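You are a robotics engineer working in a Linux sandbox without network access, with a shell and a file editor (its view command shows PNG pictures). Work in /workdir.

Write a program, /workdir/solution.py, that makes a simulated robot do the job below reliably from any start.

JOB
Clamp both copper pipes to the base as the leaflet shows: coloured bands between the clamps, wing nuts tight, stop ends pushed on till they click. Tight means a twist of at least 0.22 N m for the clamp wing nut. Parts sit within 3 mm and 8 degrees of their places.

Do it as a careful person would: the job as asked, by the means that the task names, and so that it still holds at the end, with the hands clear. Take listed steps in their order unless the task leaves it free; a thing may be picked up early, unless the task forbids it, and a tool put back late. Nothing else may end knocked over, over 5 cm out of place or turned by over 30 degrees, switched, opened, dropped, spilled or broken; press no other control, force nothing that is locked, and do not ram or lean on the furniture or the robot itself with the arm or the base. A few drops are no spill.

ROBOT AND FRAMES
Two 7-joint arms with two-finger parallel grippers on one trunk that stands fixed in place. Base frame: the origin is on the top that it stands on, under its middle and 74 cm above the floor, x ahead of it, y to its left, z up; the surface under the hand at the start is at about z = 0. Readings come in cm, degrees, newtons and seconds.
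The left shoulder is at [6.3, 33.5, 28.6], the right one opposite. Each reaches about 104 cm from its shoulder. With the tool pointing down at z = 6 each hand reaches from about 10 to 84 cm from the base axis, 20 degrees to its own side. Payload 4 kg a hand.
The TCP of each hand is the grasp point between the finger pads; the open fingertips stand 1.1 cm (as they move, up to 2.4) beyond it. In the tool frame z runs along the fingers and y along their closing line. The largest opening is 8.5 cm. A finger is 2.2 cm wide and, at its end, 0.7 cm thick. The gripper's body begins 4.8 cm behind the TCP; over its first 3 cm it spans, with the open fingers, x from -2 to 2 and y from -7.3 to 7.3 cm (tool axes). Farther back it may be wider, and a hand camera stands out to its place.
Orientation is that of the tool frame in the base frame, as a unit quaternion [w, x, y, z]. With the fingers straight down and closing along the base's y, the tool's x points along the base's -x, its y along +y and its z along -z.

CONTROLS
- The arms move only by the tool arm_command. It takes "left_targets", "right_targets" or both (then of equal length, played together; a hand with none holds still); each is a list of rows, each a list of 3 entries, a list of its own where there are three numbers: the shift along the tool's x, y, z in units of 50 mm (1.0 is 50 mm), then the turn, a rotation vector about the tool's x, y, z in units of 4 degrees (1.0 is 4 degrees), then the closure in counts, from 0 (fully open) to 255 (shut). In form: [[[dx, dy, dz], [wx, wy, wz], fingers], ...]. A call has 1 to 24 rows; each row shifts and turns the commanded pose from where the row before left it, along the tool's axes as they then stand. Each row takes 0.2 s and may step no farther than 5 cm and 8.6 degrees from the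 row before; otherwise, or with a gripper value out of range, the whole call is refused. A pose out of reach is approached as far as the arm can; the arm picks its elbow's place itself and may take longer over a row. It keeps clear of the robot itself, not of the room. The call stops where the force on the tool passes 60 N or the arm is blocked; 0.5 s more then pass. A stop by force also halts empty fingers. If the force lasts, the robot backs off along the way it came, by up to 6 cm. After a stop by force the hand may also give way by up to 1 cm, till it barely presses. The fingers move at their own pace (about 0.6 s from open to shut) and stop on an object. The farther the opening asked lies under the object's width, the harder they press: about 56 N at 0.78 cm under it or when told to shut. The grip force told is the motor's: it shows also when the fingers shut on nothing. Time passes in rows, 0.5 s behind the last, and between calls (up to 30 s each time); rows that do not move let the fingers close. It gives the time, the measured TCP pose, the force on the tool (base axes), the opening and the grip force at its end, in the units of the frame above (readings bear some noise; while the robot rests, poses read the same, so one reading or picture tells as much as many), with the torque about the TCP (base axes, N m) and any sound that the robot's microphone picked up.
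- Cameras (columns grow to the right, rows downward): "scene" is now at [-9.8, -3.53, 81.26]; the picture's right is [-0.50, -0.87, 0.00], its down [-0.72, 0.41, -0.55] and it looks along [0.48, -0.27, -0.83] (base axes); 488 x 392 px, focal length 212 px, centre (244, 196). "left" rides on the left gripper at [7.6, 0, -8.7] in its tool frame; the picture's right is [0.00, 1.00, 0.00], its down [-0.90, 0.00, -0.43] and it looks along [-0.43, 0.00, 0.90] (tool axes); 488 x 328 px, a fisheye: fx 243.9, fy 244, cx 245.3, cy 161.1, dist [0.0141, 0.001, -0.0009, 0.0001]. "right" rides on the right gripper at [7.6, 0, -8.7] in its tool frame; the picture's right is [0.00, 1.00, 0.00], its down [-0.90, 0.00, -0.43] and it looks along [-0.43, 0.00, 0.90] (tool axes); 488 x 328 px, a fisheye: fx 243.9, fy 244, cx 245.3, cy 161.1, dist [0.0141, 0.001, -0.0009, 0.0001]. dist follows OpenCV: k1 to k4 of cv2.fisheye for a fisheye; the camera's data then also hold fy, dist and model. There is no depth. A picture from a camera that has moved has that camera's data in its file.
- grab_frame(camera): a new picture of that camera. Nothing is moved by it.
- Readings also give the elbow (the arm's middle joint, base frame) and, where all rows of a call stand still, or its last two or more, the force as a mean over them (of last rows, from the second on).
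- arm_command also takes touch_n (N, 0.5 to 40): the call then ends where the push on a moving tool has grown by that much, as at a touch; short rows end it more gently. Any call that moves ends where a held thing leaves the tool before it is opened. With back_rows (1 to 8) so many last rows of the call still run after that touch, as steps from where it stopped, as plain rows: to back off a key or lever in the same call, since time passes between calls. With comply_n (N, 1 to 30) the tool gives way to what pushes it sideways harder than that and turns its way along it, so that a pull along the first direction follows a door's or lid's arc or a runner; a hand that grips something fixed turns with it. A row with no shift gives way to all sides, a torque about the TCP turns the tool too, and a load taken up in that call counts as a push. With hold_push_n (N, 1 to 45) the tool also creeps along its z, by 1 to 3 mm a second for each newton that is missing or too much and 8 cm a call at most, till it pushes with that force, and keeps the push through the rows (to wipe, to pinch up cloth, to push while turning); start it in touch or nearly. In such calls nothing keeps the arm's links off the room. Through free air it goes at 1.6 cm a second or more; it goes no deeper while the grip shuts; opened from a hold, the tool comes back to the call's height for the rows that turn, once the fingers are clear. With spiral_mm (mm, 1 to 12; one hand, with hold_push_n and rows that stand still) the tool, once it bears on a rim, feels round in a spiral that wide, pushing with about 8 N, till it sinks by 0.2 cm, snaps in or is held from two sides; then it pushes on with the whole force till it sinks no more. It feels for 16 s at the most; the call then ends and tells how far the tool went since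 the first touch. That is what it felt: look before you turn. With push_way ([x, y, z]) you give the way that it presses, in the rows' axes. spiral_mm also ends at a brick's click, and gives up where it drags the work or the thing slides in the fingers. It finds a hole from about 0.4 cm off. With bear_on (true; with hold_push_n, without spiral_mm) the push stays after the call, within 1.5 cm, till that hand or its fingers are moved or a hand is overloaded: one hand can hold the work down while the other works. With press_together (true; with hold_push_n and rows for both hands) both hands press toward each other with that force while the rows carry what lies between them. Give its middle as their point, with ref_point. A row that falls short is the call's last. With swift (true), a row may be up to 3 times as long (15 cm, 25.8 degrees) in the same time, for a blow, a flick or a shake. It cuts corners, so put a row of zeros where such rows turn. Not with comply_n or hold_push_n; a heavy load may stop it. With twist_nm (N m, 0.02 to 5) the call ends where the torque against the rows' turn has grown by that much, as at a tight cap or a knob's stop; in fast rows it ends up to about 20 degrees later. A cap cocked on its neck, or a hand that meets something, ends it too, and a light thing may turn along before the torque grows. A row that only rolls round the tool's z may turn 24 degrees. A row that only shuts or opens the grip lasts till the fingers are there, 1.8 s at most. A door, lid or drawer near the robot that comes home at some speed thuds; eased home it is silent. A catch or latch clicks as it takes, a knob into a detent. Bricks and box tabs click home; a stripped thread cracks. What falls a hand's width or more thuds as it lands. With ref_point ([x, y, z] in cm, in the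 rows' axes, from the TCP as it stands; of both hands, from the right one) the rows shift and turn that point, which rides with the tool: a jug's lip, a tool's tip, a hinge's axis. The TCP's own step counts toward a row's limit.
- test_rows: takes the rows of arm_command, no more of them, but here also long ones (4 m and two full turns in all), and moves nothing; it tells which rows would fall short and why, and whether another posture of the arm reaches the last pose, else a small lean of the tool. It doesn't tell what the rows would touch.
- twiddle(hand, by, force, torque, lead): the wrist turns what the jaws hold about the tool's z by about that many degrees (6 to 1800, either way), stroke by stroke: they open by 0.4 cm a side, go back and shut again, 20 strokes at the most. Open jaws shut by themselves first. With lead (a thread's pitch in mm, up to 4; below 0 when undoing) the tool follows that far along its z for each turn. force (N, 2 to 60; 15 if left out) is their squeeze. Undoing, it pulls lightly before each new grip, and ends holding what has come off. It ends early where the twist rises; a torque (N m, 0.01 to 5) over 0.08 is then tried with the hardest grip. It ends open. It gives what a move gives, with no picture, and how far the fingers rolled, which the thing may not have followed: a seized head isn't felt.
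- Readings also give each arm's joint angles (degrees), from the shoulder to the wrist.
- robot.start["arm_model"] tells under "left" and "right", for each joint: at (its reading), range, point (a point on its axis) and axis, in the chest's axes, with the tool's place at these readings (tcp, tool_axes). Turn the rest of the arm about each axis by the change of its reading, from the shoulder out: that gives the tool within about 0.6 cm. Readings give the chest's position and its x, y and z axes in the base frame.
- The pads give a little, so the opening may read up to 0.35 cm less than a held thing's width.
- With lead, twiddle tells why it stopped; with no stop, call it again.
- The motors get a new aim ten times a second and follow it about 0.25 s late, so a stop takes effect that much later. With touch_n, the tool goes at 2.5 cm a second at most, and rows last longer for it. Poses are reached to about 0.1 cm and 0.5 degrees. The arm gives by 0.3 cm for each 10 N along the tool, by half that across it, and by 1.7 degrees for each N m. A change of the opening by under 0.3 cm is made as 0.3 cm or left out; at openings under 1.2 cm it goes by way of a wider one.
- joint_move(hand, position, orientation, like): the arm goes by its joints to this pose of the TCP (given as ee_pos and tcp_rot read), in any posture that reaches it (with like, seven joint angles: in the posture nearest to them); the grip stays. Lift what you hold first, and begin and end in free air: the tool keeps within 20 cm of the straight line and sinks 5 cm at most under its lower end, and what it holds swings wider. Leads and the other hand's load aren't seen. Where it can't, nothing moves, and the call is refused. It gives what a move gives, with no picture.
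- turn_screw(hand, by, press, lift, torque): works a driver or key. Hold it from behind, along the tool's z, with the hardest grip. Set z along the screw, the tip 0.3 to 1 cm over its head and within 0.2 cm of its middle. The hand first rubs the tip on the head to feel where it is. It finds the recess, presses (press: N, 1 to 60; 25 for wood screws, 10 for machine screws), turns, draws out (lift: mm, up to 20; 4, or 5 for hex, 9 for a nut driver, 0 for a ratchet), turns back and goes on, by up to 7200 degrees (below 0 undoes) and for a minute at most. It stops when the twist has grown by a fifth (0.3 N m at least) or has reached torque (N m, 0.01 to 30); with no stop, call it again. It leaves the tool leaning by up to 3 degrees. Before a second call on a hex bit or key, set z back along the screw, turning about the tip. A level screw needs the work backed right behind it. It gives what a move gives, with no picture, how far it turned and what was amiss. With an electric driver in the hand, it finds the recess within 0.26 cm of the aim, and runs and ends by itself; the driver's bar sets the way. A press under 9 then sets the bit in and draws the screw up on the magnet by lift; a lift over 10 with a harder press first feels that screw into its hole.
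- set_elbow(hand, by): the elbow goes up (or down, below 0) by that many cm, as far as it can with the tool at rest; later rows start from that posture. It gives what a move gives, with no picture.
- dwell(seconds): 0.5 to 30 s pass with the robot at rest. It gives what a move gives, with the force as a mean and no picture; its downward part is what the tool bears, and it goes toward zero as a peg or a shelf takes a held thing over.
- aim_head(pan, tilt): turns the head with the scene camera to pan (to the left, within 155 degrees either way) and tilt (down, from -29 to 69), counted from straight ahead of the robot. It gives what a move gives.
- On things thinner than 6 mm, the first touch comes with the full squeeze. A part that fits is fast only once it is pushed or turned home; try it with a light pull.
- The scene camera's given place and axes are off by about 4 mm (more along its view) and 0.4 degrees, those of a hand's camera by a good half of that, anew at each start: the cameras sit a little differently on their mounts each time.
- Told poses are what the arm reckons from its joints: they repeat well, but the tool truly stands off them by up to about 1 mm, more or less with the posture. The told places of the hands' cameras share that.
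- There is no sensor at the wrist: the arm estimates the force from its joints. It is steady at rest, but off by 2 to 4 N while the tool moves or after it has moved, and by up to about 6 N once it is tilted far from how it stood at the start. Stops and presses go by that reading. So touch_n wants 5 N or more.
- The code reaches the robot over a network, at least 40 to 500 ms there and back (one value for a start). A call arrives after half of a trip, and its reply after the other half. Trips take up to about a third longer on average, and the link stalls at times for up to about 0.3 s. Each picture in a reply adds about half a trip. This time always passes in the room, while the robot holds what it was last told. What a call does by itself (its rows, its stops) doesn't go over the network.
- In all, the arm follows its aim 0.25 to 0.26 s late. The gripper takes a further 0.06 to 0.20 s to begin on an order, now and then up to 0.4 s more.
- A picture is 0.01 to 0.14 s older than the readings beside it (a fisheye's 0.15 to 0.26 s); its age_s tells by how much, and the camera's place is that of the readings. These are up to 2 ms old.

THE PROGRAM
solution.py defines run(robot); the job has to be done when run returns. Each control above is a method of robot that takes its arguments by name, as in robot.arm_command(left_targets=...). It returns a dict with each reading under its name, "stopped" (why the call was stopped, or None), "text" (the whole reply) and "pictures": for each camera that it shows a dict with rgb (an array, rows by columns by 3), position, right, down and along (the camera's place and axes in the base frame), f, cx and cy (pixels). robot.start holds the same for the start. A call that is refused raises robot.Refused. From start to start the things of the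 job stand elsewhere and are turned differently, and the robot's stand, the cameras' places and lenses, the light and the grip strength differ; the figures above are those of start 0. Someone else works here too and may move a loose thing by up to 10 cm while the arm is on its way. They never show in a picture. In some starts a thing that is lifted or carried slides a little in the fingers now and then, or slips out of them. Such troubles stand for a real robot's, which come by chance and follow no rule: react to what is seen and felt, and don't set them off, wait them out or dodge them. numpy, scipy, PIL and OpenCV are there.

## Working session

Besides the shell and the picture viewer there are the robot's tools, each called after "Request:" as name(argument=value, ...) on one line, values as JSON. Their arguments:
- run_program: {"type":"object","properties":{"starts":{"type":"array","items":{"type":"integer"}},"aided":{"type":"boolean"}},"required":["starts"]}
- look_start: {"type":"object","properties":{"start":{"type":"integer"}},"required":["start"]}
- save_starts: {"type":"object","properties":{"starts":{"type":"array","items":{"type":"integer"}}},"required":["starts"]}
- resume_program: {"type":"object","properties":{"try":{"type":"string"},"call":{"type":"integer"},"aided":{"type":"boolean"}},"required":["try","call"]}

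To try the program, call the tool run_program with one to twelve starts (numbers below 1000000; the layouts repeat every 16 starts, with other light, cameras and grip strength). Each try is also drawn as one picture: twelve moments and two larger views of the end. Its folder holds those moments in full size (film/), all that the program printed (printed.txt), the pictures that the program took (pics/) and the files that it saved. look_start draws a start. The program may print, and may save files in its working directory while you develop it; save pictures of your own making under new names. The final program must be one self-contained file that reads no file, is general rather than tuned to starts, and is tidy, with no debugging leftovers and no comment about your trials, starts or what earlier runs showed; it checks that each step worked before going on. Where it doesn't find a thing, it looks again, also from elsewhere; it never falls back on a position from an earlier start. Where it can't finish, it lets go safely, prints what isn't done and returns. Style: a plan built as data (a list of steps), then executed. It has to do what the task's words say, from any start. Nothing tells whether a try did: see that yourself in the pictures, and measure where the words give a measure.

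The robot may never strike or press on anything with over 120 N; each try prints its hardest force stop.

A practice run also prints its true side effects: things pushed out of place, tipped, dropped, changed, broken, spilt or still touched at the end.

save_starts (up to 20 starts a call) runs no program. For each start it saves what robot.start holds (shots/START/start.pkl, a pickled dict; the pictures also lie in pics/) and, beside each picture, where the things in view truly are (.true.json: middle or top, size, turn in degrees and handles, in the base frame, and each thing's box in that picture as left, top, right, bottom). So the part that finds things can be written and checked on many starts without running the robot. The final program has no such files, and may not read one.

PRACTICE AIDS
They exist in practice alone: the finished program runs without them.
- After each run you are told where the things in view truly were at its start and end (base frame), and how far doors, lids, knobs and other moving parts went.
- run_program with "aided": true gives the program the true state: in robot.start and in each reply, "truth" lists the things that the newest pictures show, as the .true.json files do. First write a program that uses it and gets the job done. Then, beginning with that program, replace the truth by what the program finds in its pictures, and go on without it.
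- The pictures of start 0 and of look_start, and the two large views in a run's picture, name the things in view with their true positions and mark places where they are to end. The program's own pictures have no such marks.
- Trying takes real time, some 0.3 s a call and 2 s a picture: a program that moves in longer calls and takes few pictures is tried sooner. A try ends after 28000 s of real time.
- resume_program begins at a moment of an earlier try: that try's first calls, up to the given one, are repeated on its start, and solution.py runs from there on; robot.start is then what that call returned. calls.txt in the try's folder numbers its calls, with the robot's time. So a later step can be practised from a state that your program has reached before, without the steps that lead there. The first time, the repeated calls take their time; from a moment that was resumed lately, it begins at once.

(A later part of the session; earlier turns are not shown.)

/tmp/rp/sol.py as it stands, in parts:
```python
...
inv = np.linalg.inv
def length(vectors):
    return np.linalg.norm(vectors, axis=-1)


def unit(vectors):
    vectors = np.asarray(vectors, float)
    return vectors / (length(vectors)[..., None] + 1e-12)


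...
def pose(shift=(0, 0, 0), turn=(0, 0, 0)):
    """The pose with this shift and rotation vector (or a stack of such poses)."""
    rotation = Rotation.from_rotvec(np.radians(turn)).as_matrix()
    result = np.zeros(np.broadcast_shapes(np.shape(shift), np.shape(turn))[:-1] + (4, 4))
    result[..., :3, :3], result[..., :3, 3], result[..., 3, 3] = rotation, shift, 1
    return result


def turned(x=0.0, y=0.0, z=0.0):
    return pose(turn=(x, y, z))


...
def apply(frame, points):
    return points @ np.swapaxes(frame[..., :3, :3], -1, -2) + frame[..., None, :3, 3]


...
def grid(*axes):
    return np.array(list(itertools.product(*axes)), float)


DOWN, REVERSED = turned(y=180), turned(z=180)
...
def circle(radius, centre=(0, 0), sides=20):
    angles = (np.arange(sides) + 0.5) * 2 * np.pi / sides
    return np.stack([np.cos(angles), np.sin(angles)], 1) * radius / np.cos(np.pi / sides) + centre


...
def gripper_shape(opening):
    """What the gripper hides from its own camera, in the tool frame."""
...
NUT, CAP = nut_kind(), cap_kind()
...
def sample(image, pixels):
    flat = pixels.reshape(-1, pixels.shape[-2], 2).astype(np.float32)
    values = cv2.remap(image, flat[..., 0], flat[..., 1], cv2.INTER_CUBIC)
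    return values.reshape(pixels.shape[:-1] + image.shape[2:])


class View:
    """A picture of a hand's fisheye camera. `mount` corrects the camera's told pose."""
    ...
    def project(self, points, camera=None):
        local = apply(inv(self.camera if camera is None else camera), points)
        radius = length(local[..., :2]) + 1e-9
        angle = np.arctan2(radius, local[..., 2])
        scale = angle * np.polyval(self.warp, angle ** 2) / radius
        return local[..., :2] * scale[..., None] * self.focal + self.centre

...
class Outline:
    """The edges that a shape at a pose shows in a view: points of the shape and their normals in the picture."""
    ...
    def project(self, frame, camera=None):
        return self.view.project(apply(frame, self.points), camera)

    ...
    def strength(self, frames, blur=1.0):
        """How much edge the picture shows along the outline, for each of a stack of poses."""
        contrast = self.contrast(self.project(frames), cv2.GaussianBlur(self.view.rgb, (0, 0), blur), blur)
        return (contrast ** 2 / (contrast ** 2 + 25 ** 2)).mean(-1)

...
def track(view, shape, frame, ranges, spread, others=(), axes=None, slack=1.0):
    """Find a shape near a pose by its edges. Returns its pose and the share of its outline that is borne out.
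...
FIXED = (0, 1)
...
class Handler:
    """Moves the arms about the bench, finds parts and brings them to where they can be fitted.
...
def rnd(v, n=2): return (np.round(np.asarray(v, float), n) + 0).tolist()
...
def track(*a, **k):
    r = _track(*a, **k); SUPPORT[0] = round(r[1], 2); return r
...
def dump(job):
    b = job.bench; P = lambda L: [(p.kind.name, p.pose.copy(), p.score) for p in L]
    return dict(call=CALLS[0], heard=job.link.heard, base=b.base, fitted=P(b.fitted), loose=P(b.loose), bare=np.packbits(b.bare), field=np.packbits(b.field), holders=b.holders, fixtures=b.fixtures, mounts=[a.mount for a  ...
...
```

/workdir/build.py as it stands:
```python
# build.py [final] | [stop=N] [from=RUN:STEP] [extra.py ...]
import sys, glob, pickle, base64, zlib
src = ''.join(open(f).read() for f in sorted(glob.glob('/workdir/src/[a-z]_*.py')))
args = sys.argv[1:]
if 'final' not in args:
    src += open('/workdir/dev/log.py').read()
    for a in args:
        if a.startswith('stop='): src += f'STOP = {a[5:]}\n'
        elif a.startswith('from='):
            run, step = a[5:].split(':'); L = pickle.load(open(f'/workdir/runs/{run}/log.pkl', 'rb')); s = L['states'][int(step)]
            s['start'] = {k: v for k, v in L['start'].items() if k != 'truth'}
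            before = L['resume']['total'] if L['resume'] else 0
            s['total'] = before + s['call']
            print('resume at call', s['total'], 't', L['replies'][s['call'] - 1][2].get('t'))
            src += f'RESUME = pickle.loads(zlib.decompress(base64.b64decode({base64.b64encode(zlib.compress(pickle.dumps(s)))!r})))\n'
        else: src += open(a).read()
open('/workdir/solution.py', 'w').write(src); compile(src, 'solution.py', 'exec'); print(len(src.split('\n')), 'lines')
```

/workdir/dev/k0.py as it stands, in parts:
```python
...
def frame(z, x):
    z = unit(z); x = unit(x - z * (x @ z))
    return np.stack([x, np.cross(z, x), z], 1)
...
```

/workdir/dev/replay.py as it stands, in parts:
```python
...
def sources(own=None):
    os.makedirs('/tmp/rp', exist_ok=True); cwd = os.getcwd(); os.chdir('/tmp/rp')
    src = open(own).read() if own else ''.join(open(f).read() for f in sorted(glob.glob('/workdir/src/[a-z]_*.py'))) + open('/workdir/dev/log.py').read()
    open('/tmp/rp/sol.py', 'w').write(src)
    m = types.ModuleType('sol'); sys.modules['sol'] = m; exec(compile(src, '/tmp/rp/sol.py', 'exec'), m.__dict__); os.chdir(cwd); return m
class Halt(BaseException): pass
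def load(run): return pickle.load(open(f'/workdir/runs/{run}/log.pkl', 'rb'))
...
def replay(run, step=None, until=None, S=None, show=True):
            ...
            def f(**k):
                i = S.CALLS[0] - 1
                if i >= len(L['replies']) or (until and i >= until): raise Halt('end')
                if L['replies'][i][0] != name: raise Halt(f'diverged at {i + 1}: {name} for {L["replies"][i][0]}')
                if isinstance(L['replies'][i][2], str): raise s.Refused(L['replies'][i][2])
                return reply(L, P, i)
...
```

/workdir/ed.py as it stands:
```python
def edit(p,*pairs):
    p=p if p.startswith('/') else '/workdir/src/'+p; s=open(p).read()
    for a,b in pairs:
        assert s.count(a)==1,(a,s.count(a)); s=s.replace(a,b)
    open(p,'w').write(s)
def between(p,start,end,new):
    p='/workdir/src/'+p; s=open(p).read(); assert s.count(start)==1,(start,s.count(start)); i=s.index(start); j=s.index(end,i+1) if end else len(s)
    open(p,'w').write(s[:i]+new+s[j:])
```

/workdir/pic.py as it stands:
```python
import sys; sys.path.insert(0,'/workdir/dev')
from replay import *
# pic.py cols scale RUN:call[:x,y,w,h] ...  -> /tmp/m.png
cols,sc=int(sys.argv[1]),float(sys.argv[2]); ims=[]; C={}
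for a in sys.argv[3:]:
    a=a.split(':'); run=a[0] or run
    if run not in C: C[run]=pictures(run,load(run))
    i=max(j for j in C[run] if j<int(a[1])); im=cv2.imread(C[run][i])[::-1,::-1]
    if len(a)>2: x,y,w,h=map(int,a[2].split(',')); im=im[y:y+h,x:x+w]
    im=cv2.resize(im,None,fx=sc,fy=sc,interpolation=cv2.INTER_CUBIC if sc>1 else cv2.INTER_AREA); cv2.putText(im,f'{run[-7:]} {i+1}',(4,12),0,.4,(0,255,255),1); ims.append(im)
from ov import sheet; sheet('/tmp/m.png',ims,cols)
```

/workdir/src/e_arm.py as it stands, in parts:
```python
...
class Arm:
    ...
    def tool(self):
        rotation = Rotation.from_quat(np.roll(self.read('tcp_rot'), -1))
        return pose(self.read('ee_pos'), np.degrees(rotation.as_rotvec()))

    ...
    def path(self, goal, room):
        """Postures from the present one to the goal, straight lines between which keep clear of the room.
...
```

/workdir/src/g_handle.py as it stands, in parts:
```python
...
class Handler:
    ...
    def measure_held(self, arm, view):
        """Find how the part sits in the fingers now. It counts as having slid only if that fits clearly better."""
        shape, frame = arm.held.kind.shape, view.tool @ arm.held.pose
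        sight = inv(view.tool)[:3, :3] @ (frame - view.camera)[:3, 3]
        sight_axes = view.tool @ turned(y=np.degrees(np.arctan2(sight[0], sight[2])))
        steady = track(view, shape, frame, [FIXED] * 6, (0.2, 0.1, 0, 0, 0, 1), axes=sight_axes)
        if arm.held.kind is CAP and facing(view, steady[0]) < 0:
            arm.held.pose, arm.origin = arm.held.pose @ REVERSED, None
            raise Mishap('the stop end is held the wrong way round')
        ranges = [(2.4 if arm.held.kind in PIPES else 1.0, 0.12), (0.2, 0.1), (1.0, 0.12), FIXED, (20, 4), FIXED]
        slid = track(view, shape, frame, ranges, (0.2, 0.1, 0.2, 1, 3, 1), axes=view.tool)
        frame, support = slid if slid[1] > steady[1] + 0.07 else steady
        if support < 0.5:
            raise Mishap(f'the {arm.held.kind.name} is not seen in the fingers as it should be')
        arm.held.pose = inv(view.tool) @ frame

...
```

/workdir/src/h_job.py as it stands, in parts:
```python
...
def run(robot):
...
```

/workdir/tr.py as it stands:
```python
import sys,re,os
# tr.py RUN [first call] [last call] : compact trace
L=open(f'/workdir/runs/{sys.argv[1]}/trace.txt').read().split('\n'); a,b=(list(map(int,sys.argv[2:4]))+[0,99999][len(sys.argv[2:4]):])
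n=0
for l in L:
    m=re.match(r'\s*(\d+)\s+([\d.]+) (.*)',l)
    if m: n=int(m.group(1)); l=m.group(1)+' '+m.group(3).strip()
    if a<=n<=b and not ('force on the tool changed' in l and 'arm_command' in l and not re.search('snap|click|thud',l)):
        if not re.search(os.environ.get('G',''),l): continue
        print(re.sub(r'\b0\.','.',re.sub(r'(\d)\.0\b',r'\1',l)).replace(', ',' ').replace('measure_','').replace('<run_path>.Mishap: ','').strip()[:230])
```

View /tmp/m.png

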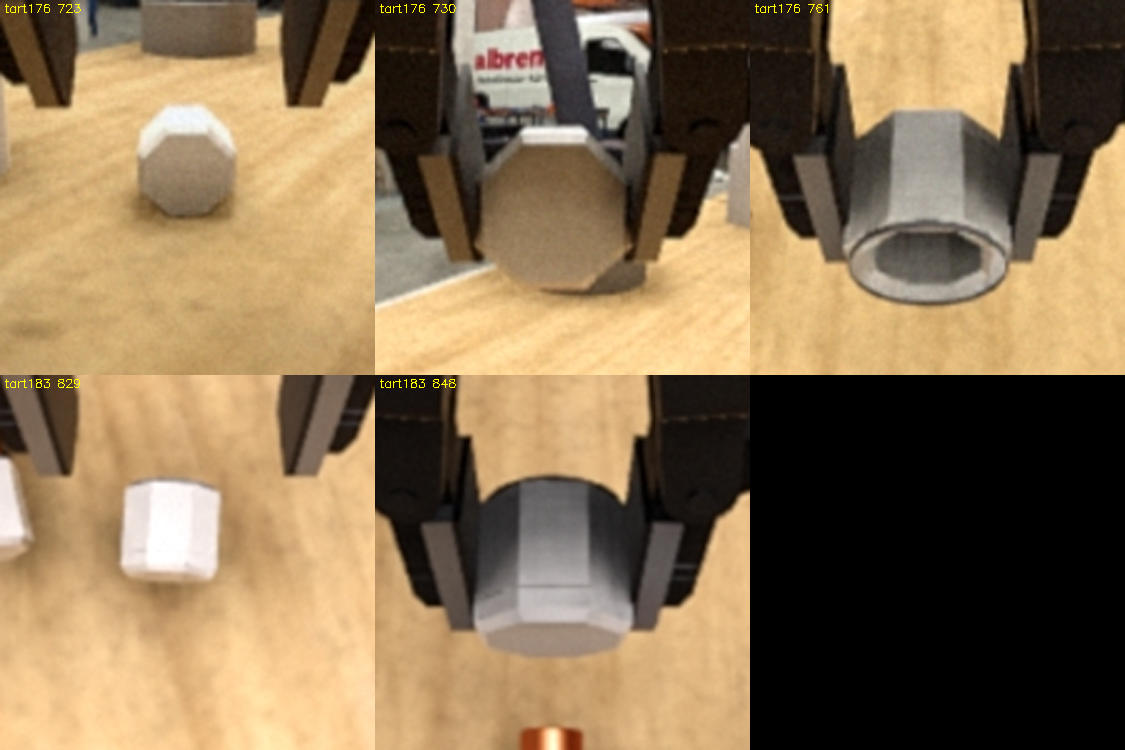

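```bash
cd /workdir; cat > dev/t41.py <<'EOF'
import sys; sys.path.insert(0,'/workdir/dev')
from replay import *
S=sources(); f=S.facing
def facing(view,frame):
    eye = S.apply(S.inv(frame), view.camera[None, :3, 3])[0]
    end, across = np.sign(eye[0]), np.linspace(-1.2, 1.2, 25)
    r=f(view,frame)
    spots = S.grid([1.42 * end], across, across)
    spots = spots[S.length(spots[:, 1:] * (1, 1.35)) < 1.21]
    px=view.project(S.apply(frame, spots))
    light = np.log(np.maximum(S.sample(view.rgb, px).sum(-1), 0) + 10)
    terms = np.c_[spots, spots[:, 2] ** 2]
    sd=np.std(light - terms @ np.linalg.lstsq(terms, light, rcond=None)[0])
    print('   facing',S.CALLS[0],r,'end',end,'cos',round(S.unit(eye - 1.42 * end * S.X)[0] * end,2),'sd',round(sd,3), 'up',S.rnd(frame[2,:3]))
    if S.CALLS[0]==730:
        im=cv2.resize(view.rgb[...,::-1],None,fx=4,fy=4)
        for p in px: cv2.circle(im,tuple(((p+.5)*4).astype(int).tolist()),1,(0,0,255),-1)
        cv2.imwrite('/tmp/m.png',im[::-1,::-1][200:750,700:1300])
    return r
S.facing=facing
replay('043_start176',18,762,S)
EOF
python3 dev/t41.py 2>&1 | cut -c1-150
```

```text
 717    0.0 STEP 18 push a stop end onto the blue pipe cpu 1
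 717    0.0   choose end [17.2, -29.2, 1.6] up[0.0, 0.0, 1.0] 0.83 
   facing 723 1.0 end 1.0 cos 0.94 sd 0.02 up [0.0, 0.0, 1.0]
   facing 723 -1.0 end -1.0 cos 0.94 sd 0.019 up [0.0, 0.0, 1.0]
   facing 723 -1.0 end 1.0 cos 0.26 sd 0.073 up [1.0, 0.0, 0.0]
   facing 723 -1.0 end -1.0 cos 0.27 sd 0.046 up [-1.0, 0.0, 0.0]
   facing 723 0 end 1.0 cos -0.06 sd 0.064 up [0.0, 0.0, 1.0]
   facing 723 0 end 1.0 cos 0.02 sd 0.081 up [0.0, 0.0, 1.0]
   facing 723 -1.0 end 1.0 cos 0.81 sd 0.068 up [0.0, 0.0, 1.0]
   facing 723 -1.0 end -1.0 cos 0.81 sd 0.026 up [0.0, 0.0, 1.0]
   facing 723 1.0 end 1.0 cos 0.94 sd 0.02 up [0.0, 0.0, 1.0]
 723 1416.5   inspect right end [17.5, -29.3, 1.5] up[0.0, 0.0, 1.0] 0.91 moved [0.3, 1.4]  
 728 1426.0   take right lean 45 open 3.04 q[-33.0, 30.0, -1.0, 136.0, -19.0, 58.0, -7.0] stage [49.0, -22.0, 2.0] cpu 7
[ WARN:0@5.520] global loadsave.cpp:1063 imwrite_ Unsupported depth image for selected encoder is fallbacked to CV_8U.
   facing 730 -1.0 end 1.0 cos 0.98 sd 0.061 up [0.0, 0.0, 1.0]
push a stop end onto the blue pipe: the stop end is held the wrong way round
 730 1427.2   RECOVER sol.Mishap: the stop end is held the wrong way round ['run', 'action', 'push_on', 'fetch', 'measure_held']
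 736 1439.0    * arm_command stopped in row 12 (right hand): the force on the tool changed by as mu 
 738 1441.5   set_down end [49.0, -22.0, 1.5] up[0.0, 0.0, 1.0] 0.70 
 738 1441.5 STEP 18 push a stop end onto the blue pipe cpu 8
 738 1441.5   choose end [49.0, -22.0, 1.5] up[0.0, 0.0, 1.0] 0.70 
   facing 742 1.0 end 1.0 cos 0.39 sd 0.015 up [0.0, 0.0, 1.0]
   facing 742 -1.0 end -1.0 cos 0.4 sd 0.019 up [0.0, 0.0, 1.0]
   facing 742 -1.0 end -1.0 cos 0.87 sd 0.006 up [-1.0, 0.0, 0.0]
   facing 742 1.0 end 1.0 cos 0.87 sd 0.006 up [1.0, 0.0, 0.0]
   facing 742 0 end 1.0 cos -0.05 sd 0.034 up [0.0, 0.0, 1.0]
   facing 742 0 end 1.0 cos -0.06 sd 0.035 up [0.0, 0.0, 1.0]
   facing 742 -1.0 end 1.0 cos 0.33 sd 0.111 up [0.0, 0.0, 1.0]
   facing 742 -1.0 end 1.0 cos 0.34 sd 0.084 up [0.0, 0.0, 1.0]
   facing 742 1.0 end 1.0 cos 0.39 sd 0.015 up [0.0, 0.0, 1.0]
 742 1446.7   inspect right end [48.9, -21.9, 1.6] up[0.0, 0.0, 1.0] 0.89 moved [0.2, 179.5]  
   facing 746 -1.0 end 1.0 cos 0.37 sd 0.138 up [0.0, 0.0, 1.0]
   facing 746 1.0 end -1.0 cos 0.39 sd 0.127 up [0.0, 0.0, 1.0]
   facing 746 -1.0 end -1.0 cos 0.89 sd 0.033 up [-1.0, 0.0, 0.0]
   facing 746 1.0 end 1.0 cos 0.88 sd 0.034 up [1.0, 0.0, 0.0]
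   facing 746 0 end 1.0 cos 0.02 sd 0.154 up [0.0, 0.0, 1.0]
   facing 746 0 end 1.0 cos 0.01 sd 0.209 up [0.0, 0.0, 1.0]
   facing 746 -1.0 end 1.0 cos 0.32 sd 0.288 up [0.0, 0.0, 1.0]
   facing 746 0 end -1.0 cos 0.05 sd 0.161 up [0.0, 0.0, 1.0]
   facing 746 1.0 end -1.0 cos 0.39 sd 0.127 up [0.0, 0.0, 1.0]
 746 1460.1   inspect right end [48.9, -21.9, 1.6] up[0.0, 0.0, 1.0] 0.89 moved [0.1, 0.4]  
 751 1468.8   take right lean 0 open 3.04 q[11.0, 30.0, -4.0, 102.0, 3.0, 48.0, 104.0] final cpu 3
 758 1487.1    * arm_command stopped in row 11 (left hand): the force on the tool changed by as muc 
 758 1487.1   touch_end [34.67, -5.01, 4.0][-128.0, 126.0, 1.0] F[0.0, 2.0, -2.0] q[51.0, 43.0, -3.0, 99.0, 4.0, 39.0, 33.0] 
   facing 761 1.0 end -1.0 cos 0.51 sd 0.194 up [0.0, 0.0, 1.0]
 761 1489.2   measure_held [-0.01, 0.01, -0.01][-0.1, 0.0, 0.1] s0.9 at [35.08, -36.85, 11.54]  
 761 1489.2   measure_fitted True [-0.1, 0.0, 0.0][0.0, 0.0, -0.1] s1.0  
 764 1492.2 END cpu 13
halt: end
```

View /tmp/m.png

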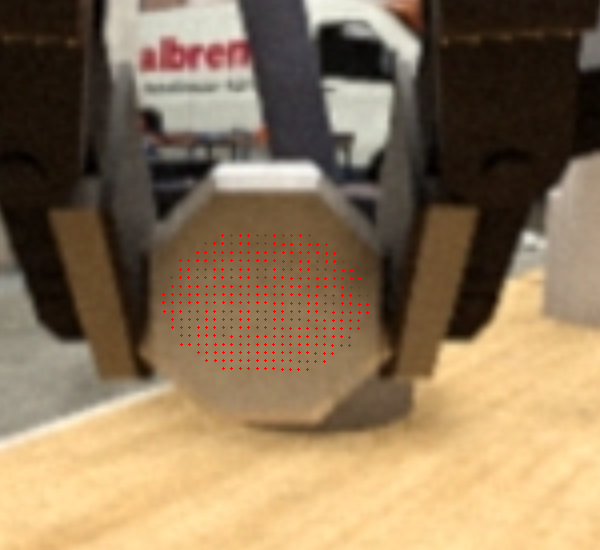

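```bash
cd /workdir; cat > dev/t42.py <<'EOF'
# facing statistics in held views and in the final result of inspections
import sys; sys.path.insert(0,'/workdir/dev')
from replay import *
from multiprocessing import Pool
def one(run):
    S=sources(); S.OUT=open(os.devnull,'w'); f=S.facing; out=[]
    def facing(view,frame):
        r=f(view,frame); who=sys._getframe(1).f_code.co_name
        if who=='rate' or not r: return r
        eye = S.apply(S.inv(frame), view.camera[None, :3, 3])[0]
        end, across = np.sign(eye[0]), np.linspace(-1.2, 1.2, 25)
        spots = S.grid([1.42 * end], across, across)
        spots = spots[S.length(spots[:, 1:] * (1, 1.35)) < 1.21]
        light = np.log(np.maximum(S.sample(view.rgb, view.project(S.apply(frame, spots))).sum(-1), 0) + 10)
        sd=[np.std(light - t @ np.linalg.lstsq(t, light, rcond=None)[0]) for t in (np.c_[spots, spots[:, 2] ** 2],np.c_[spots, spots[:, 1:] ** 2])]
        out.append((run[-3:],S.CALLS[0],who[:4],int(r),int(end),round(S.unit(eye - 1.42 * end * S.X)[0] * end,2),*np.round(sd,3).tolist()))
        return r
    S.facing=facing
    import io,contextlib
    with contextlib.redirect_stdout(io.StringIO()): replay(run,16,None,S,False)
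    return out
runs=[os.path.basename(d) for d in sorted(glob.glob('/workdir/runs/04[34]_*'))]
R=[x for o in Pool(2).imap(one,runs) for x in o]; pickle.dump(R,open('/tmp/facing.pkl','wb'))
for who in ('meas','insp'):
    for end in (1,-1):
        rows=[r for r in R if r[2]==who and r[4]==end]; rows.sort(key=lambda r:-end*r[6]); print(who,'closed' if end>0 else 'open',len(rows))
        for r in rows[:5]: print('  ',*r)
EOF
timeout 570 python3 dev/t42.py 2>&1 | cut -c1-150
```

```text
meas closed 8
   176 730 meas -1 1 0.98 0.061 0.04
   169 740 meas 1 1 0.99 0.032 0.023
   185 835 meas 1 1 0.99 0.02 0.016
   167 791 meas 1 1 0.73 0.01 0.009
   187 738 meas 1 1 0.67 0.01 0.01
meas open 100
   183 848 meas -1 -1 0.29 0.056 0.049
   183 763 meas 1 -1 0.26 0.08 0.08
   181 768 meas 1 -1 0.27 0.094 0.073
   175 661 meas 1 -1 0.25 0.099 0.098
   169 701 meas 1 -1 0.28 0.101 0.1
insp closed 10
   189 686 insp 1 1 0.38 0.031 0.025
   177 732 insp 1 1 0.38 0.022 0.016
   176 723 insp 1 1 0.94 0.02 0.02
   187 713 insp 1 1 0.61 0.02 0.017
   167 757 insp 1 1 0.62 0.017 0.016
insp open 38
   183 881 insp 1 -1 0.41 0.105 0.096
   177 737 insp 1 -1 0.38 0.115 0.081
   176 746 insp 1 -1 0.39 0.127 0.106
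   173 716 insp 1 -1 0.62 0.138 0.108
   187 790 insp 1 -1 0.36 0.149 0.132
```

```bash
cd /workdir; cat > dev/t43.py <<'EOF'
# support of a held stop end, as assumed and reversed
import sys; sys.path.insert(0,'/workdir/dev')
from replay import *
from multiprocessing import Pool
def one(run):
    S=sources(); S.OUT=open(os.devnull,'w'); f=S.Handler.measure_held; out=[]
    def held(self,arm,view):
        if arm.held.kind is S.CAP:
            out.append((run[-3:],S.CALLS[0],view.rgb.astype(np.uint8),{k:v for k,v in view.__dict__.items() if k not in('rgb','gripper')},arm.opening,arm.held.pose.copy()))
        return f(self,arm,view)
    S.Handler.measure_held=held
    import io,contextlib
    with contextlib.redirect_stdout(io.StringIO()): replay(run,16,None,S,False)
    return out
runs=[os.path.basename(d) for d in sorted(glob.glob('/workdir/runs/04[34]_*'))]
R=[x for o in Pool(2).imap(one,runs) for x in o]; pickle.dump(R,open('/tmp/held.pkl','wb'))
EOF
timeout 570 python3 dev/t43.py 2>&1 | cut -c1-150
cat > dev/t44.py <<'EOF'
import sys; sys.path.insert(0,'/workdir/dev')
from replay import *
S=sources(); rows=[]
for run,call,rgb,d,opening,held in pickle.load(open('/tmp/held.pkl','rb')):
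    view=S.View.__new__(S.View); view.__dict__.update(d); view.rgb=rgb.astype(np.float32); view.gripper=(S.gripper_shape(opening),view.tool)
    frame=view.tool@held; sight = S.inv(view.tool)[:3, :3] @ (frame - view.camera)[:3, 3]
    ax = view.tool @ S.turned(y=np.degrees(np.arctan2(sight[0], sight[2])))
    s=[S.track(view,S.CAP_SHAPE,f,[S.FIXED]*6,(0.2, 0.1, 0, 0, 0, 1),axes=ax) for f in (frame,frame@S.REVERSED)]
    st=[S.Outline(view,S.CAP_SHAPE,f) for f,_ in s]; st=[o.strength(f,.6) for o,(f,_) in zip(st,s)]
    eye=S.apply(S.inv(frame), view.camera[None, :3, 3])[0]; end=np.sign(eye[0])
    rows.append((round(s[0][1]-s[1][1],2),run,call,int(end),round(S.unit(eye - 1.42 * end * S.X)[0] * end,2),S.rnd([s[0][1],s[1][1]]),S.rnd(st)))
for r in sorted(rows)[:14]: print(*r)
print(); 
for r in sorted(rows):
    if r[4]<.35: print(*r)
EOF
python3 dev/t44.py
```

```text
-0.4 183 848 -1 0.28 [0.54, 0.94] [0.34, 0.51]
-0.15 189 718 -1 0.74 [0.45, 0.6] [0.2, 0.23]
-0.09 179 692 -1 0.52 [0.88, 0.97] [0.65, 0.63]
-0.09 179 697 -1 0.53 [0.67, 0.75] [0.46, 0.46]
-0.09 182 712 -1 0.53 [0.75, 0.83] [0.48, 0.54]
-0.08 177 699 -1 0.53 [0.71, 0.79] [0.43, 0.48]
-0.08 177 753 -1 0.51 [0.77, 0.84] [0.54, 0.53]
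-0.08 184 688 -1 0.53 [0.78, 0.86] [0.47, 0.47]
-0.08 187 811 -1 0.51 [0.67, 0.75] [0.47, 0.46]
-0.07 169 779 -1 0.52 [0.72, 0.79] [0.42, 0.4]
-0.07 188 770 -1 0.51 [0.73, 0.8] [0.49, 0.47]
-0.06 170 842 -1 0.5 [0.69, 0.75] [0.47, 0.48]
-0.06 173 684 -1 0.25 [0.84, 0.9] [0.6, 0.47]
-0.06 175 735 -1 0.53 [0.74, 0.79] [0.47, 0.5]

-0.4 183 848 -1 0.28 [0.54, 0.94] [0.34, 0.51]
-0.06 173 684 -1 0.25 [0.84, 0.9] [0.6, 0.47]
-0.03 180 757 -1 0.25 [0.86, 0.88] [0.57, 0.58]
-0.03 181 815 -1 0.25 [0.86, 0.89] [0.68, 0.72]
-0.03 181 824 -1 0.26 [0.87, 0.9] [0.66, 0.68]
0.0 174 749 -1 0.28 [0.84, 0.84] [0.61, 0.52]
0.0 185 802 -1 0.33 [0.82, 0.81] [0.52, 0.51]
0.02 174 659 -1 0.28 [0.84, 0.82] [0.57, 0.52]
0.02 185 795 -1 0.28 [0.79, 0.77] [0.6, 0.66]
0.03 181 760 -1 0.27 [0.78, 0.76] [0.54, 0.54]
0.04 173 676 -1 0.24 [0.9, 0.86] [0.61, 0.54]
0.05 174 650 -1 0.28 [0.85, 0.8] [0.61, 0.59]
0.06 175 661 -1 0.25 [0.85, 0.8] [0.52, 0.48]
0.06 189 648 -1 0.27 [0.86, 0.8] [0.58, 0.56]
0.07 190 657 -1 0.27 [0.9, 0.83] [0.58, 0.48]
0.08 183 763 -1 0.27 [0.87, 0.79] [0.63, 0.54]
0.08 189 656 -1 0.27 [0.81, 0.73] [0.5, 0.4]
0.09 169 701 -1 0.28 [0.85, 0.76] [0.57, 0.51]
0.1 178 680 -1 0.25 [0.91, 0.81] [0.7, 0.69]
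0.12 171 710 -1 0.25 [0.81, 0.69] [0.52, 0.43]
0.12 178 685 -1 0.26 [0.82, 0.7] [0.64, 0.51]
0.12 181 768 -1 0.27 [0.78, 0.66] [0.47, 0.37]
0.18 174 740 -1 0.29 [0.88, 0.7] [0.69, 0.54]
0.23 183 758 -1 0.28 [0.89, 0.66] [0.69, 0.34]
0.24 175 652 -1 0.28 [0.68, 0.44] [0.54, 0.25]
0.26 169 692 -1 0.29 [0.87, 0.61] [0.64, 0.37]
0.26 190 648 -1 0.3 [0.78, 0.52] [0.6, 0.29]
0.27 171 701 -1 0.27 [0.81, 0.54] [0.61, 0.31]
0.28 168 689 1 0.28 [0.88, 0.6] [0.6, 0.39]
0.32 180 751 -1 0.26 [0.89, 0.57] [0.67, 0.39]
```

```bash
cd /workdir; cat > e1.py <<'EOF'
from ed import *
edit('g_handle.py',
('''        steady = track(view, shape, frame, [FIXED] * 6, (0.2, 0.1, 0, 0, 0, 1), axes=sight_axes)
        if arm.held.kind is CAP and facing(view, steady[0]) < 0:
''', '''
        def laid_on(guess):
            return track(view, shape, guess, [FIXED] * 6, (0.2, 0.1, 0, 0, 0, 1), axes=sight_axes)

        steady = laid_on(frame)
        if arm.held.kind is CAP and (facing(view, steady[0]) < 0 or laid_on(frame @ REVERSED)[1] > steady[1] + 0.3):
'''))
EOF
python3 e1.py; python3 build.py; sh sm.sh 044 "RECOVER|thud|crack|False|nudge|reseat" 130; python3 tr.py 044_start186 | grep -A12 RECOVER | cut -c1-140
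```

```text
2202 lines
== 044_start179 Done.
710 shove False 33.8:5/-1 33.4:6/-1 33.2:14/-2 32.9:18/-5 32.6:21/-8 32.4:26/-11 32.4:-3/-11
== 044_start180 Done.
771 shove False -35.4:-5/-1 -35.1:-6/1 -34.8:-8/1 -34.7:-13/3 -34.4:-16/4 -34.2:-18/8 -34:-21/10 -33.8:-25/12 -33.5:-28/15 -33.9:-
== 044_start181 Done.
361 RECOVER stopped in row 4 (left hand): the held thing left the tool; the commanded pose is now the measured one [ put_on fetch 
== 044_start182 Done.
725 shove False -.9:8/-1 -1:13/-2 -1.5:10/-2 -1.6:15/-2 -1.7:21/-3 -1.8:24/-5 -2:28/-8 -2.1:32/-10 -2.1:2/-11
806 shove False -34.8:-8/2 -34.7:-13/4 -34.5:-18/6 -34.2:-21/9 -34:-24/14 -33.8:-27/16 -33.6:-31/18 -33.8:-2/16
== 044_start183 Done.
257 RECOVER the fingers did not close on the clamp shell as they should [ put_on fetch take grab fail]
606 draw_up False free -.12 -.06 -.12 -.06 -.09 -.02 .05 .07 .17 .17 .01 .06 -.07 .08 .1 o1.56 q[19 27 -17 128 17 27 59]
775 shove False 39.2:4/-3 39:6/-3 38.7:8/-4 38.5:14/-5 38.3:16/-8 38:20/-11 37.8:22/-14 37.5:25/-16 37.3:30/-20 37.8:4/-14
850 RECOVER the stop end is held the wrong way round [ push_on feel_in line_up aim held]
865 fitted False [0 0 0][0 0 0] s0.63
869 fitted False [0 0 0][0 0 0] s0.64
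873 fitted False [0 0 0][0 0 0] s0.63
== 044_start184 Done.
213 RECOVER the fingers did not close on the clamp shell as they should [ put_on fetch take grab fail]
629 RECOVER the wing nut is not found at its place [ tighten redo]
== 044_start185 Done.
319 RECOVER the fingers did not close on the cover plate as they should [ put_on fetch take grab fail]
546 RECOVER stopped in row 4 (left hand): the held thing left the tool; the commanded pose is now the measured one [ start_nut fet
== 044_start186 Done.
518 RECOVER the wing nut is not seen where it was [ start_nut fetch take inspect fail]
542 search wing nut False
== 044_start187 Done.
822 shove False 4.1:-5/0 4.2:-12/0 4.7:-10/0 4.8:-16/1 4.9:-20/2 5.2:-21/8 5.2:-26/10 5.4:-31/10 5.3:-2/10
== 044_start188 Done.
840 shove False -10.3:-7/-1 -10.3:-13/-1 -9.8:-11/-1 -9.7:-16/-1 -9.5:-20/1 -9.4:-24/3 -9.3:-27/4 -9.1:-31/10 -9.1:0/10
== 044_start189 Done.
== 044_start190 Done.
518 RECOVER the wing nut is not seen where it was ['run' 'action' 'start_nut' 'fetch' 'take' 'inspect' 'fail']
522 STEP 12 start a wing nut on stud 2 cpu 120
526 base [-.01 .01 0][0 0 0] s0.96 at [32.89 -7.68 -.08]
526 fitted True [0 -.02 0][.1 .2 .1] s0.96
542 search wing nut False
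542 choose nut [34.4 32.7 1] up[-.9 0 -.4] .89
546 inspect left nut [34.6 32.5 1] up[-.9 0 -.4] .80 moved [.2 .8]
551 take left lean 15 open 3.83 q[7 22 1 120 8 51 19] stage [43 27 1]
553 held [-.09 .11 -.05][.4 0 -.6] s0.89 at [34.51 32.47 11.16]
558 set_down nut [43 27 1] up[-.9 0 -.4] .70
563 inspect left nut [43.1 26.8 1] up[-.9 0 -.4] .87 moved [.2 .7]
569 take left lean 40 open 3.83 q[-24 35 -2 114 -43 58 -35] stage [43 27 0]
571 held [-.06 -.01 -.04][-.7 0 1] s0.9 at [43.05 26.69 11.1]
```

```bash
cd /workdir; python3 tr.py 044_start186 0 520 | grep -i "nut" | cut -c1-140;  python3 pic.py 2 1.2 044_start186:518 :532
```

```text
nut [41.7 -6.2 1] up[-.9 0 -.4] .78
nut [34.6 32.5 1] up[-.9 0 -.4] .91
nut [27.2 -34.4 1] up[-.9 0 -.4] .88 cpu 23
418 STEP 11 start a wing nut on stud 1 cpu 99
422 choose nut [27.1 -34.3 1] up[-.9 0 -.4] .87
431 inspect left nut [27 -34.6 1] up[-.9 0 -.4] .87 moved [.3 1]
443 set_down nut [16 -17 1] up[-.9 0 -.4] .70
452 inspect right nut [16 -17.2 1] up[-.9 0 -.4] .85 moved [.2 1.4]
467 set_down nut [16 -17 0] up[0 0 1] .70
477 inspect left nut [15.9 -16.9 0] up[0 0 1] .77 moved [.1 .1]
506 STEP 12 start a wing nut on stud 2 cpu 115
514 choose nut [41.7 -6.2 1] up[-.9 0 -.4] .78
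518 RECOVER the wing nut is not seen where it was ['run' 'action' 'start_nut' 'fetch' 'take' 'inspect' 'fail']
```

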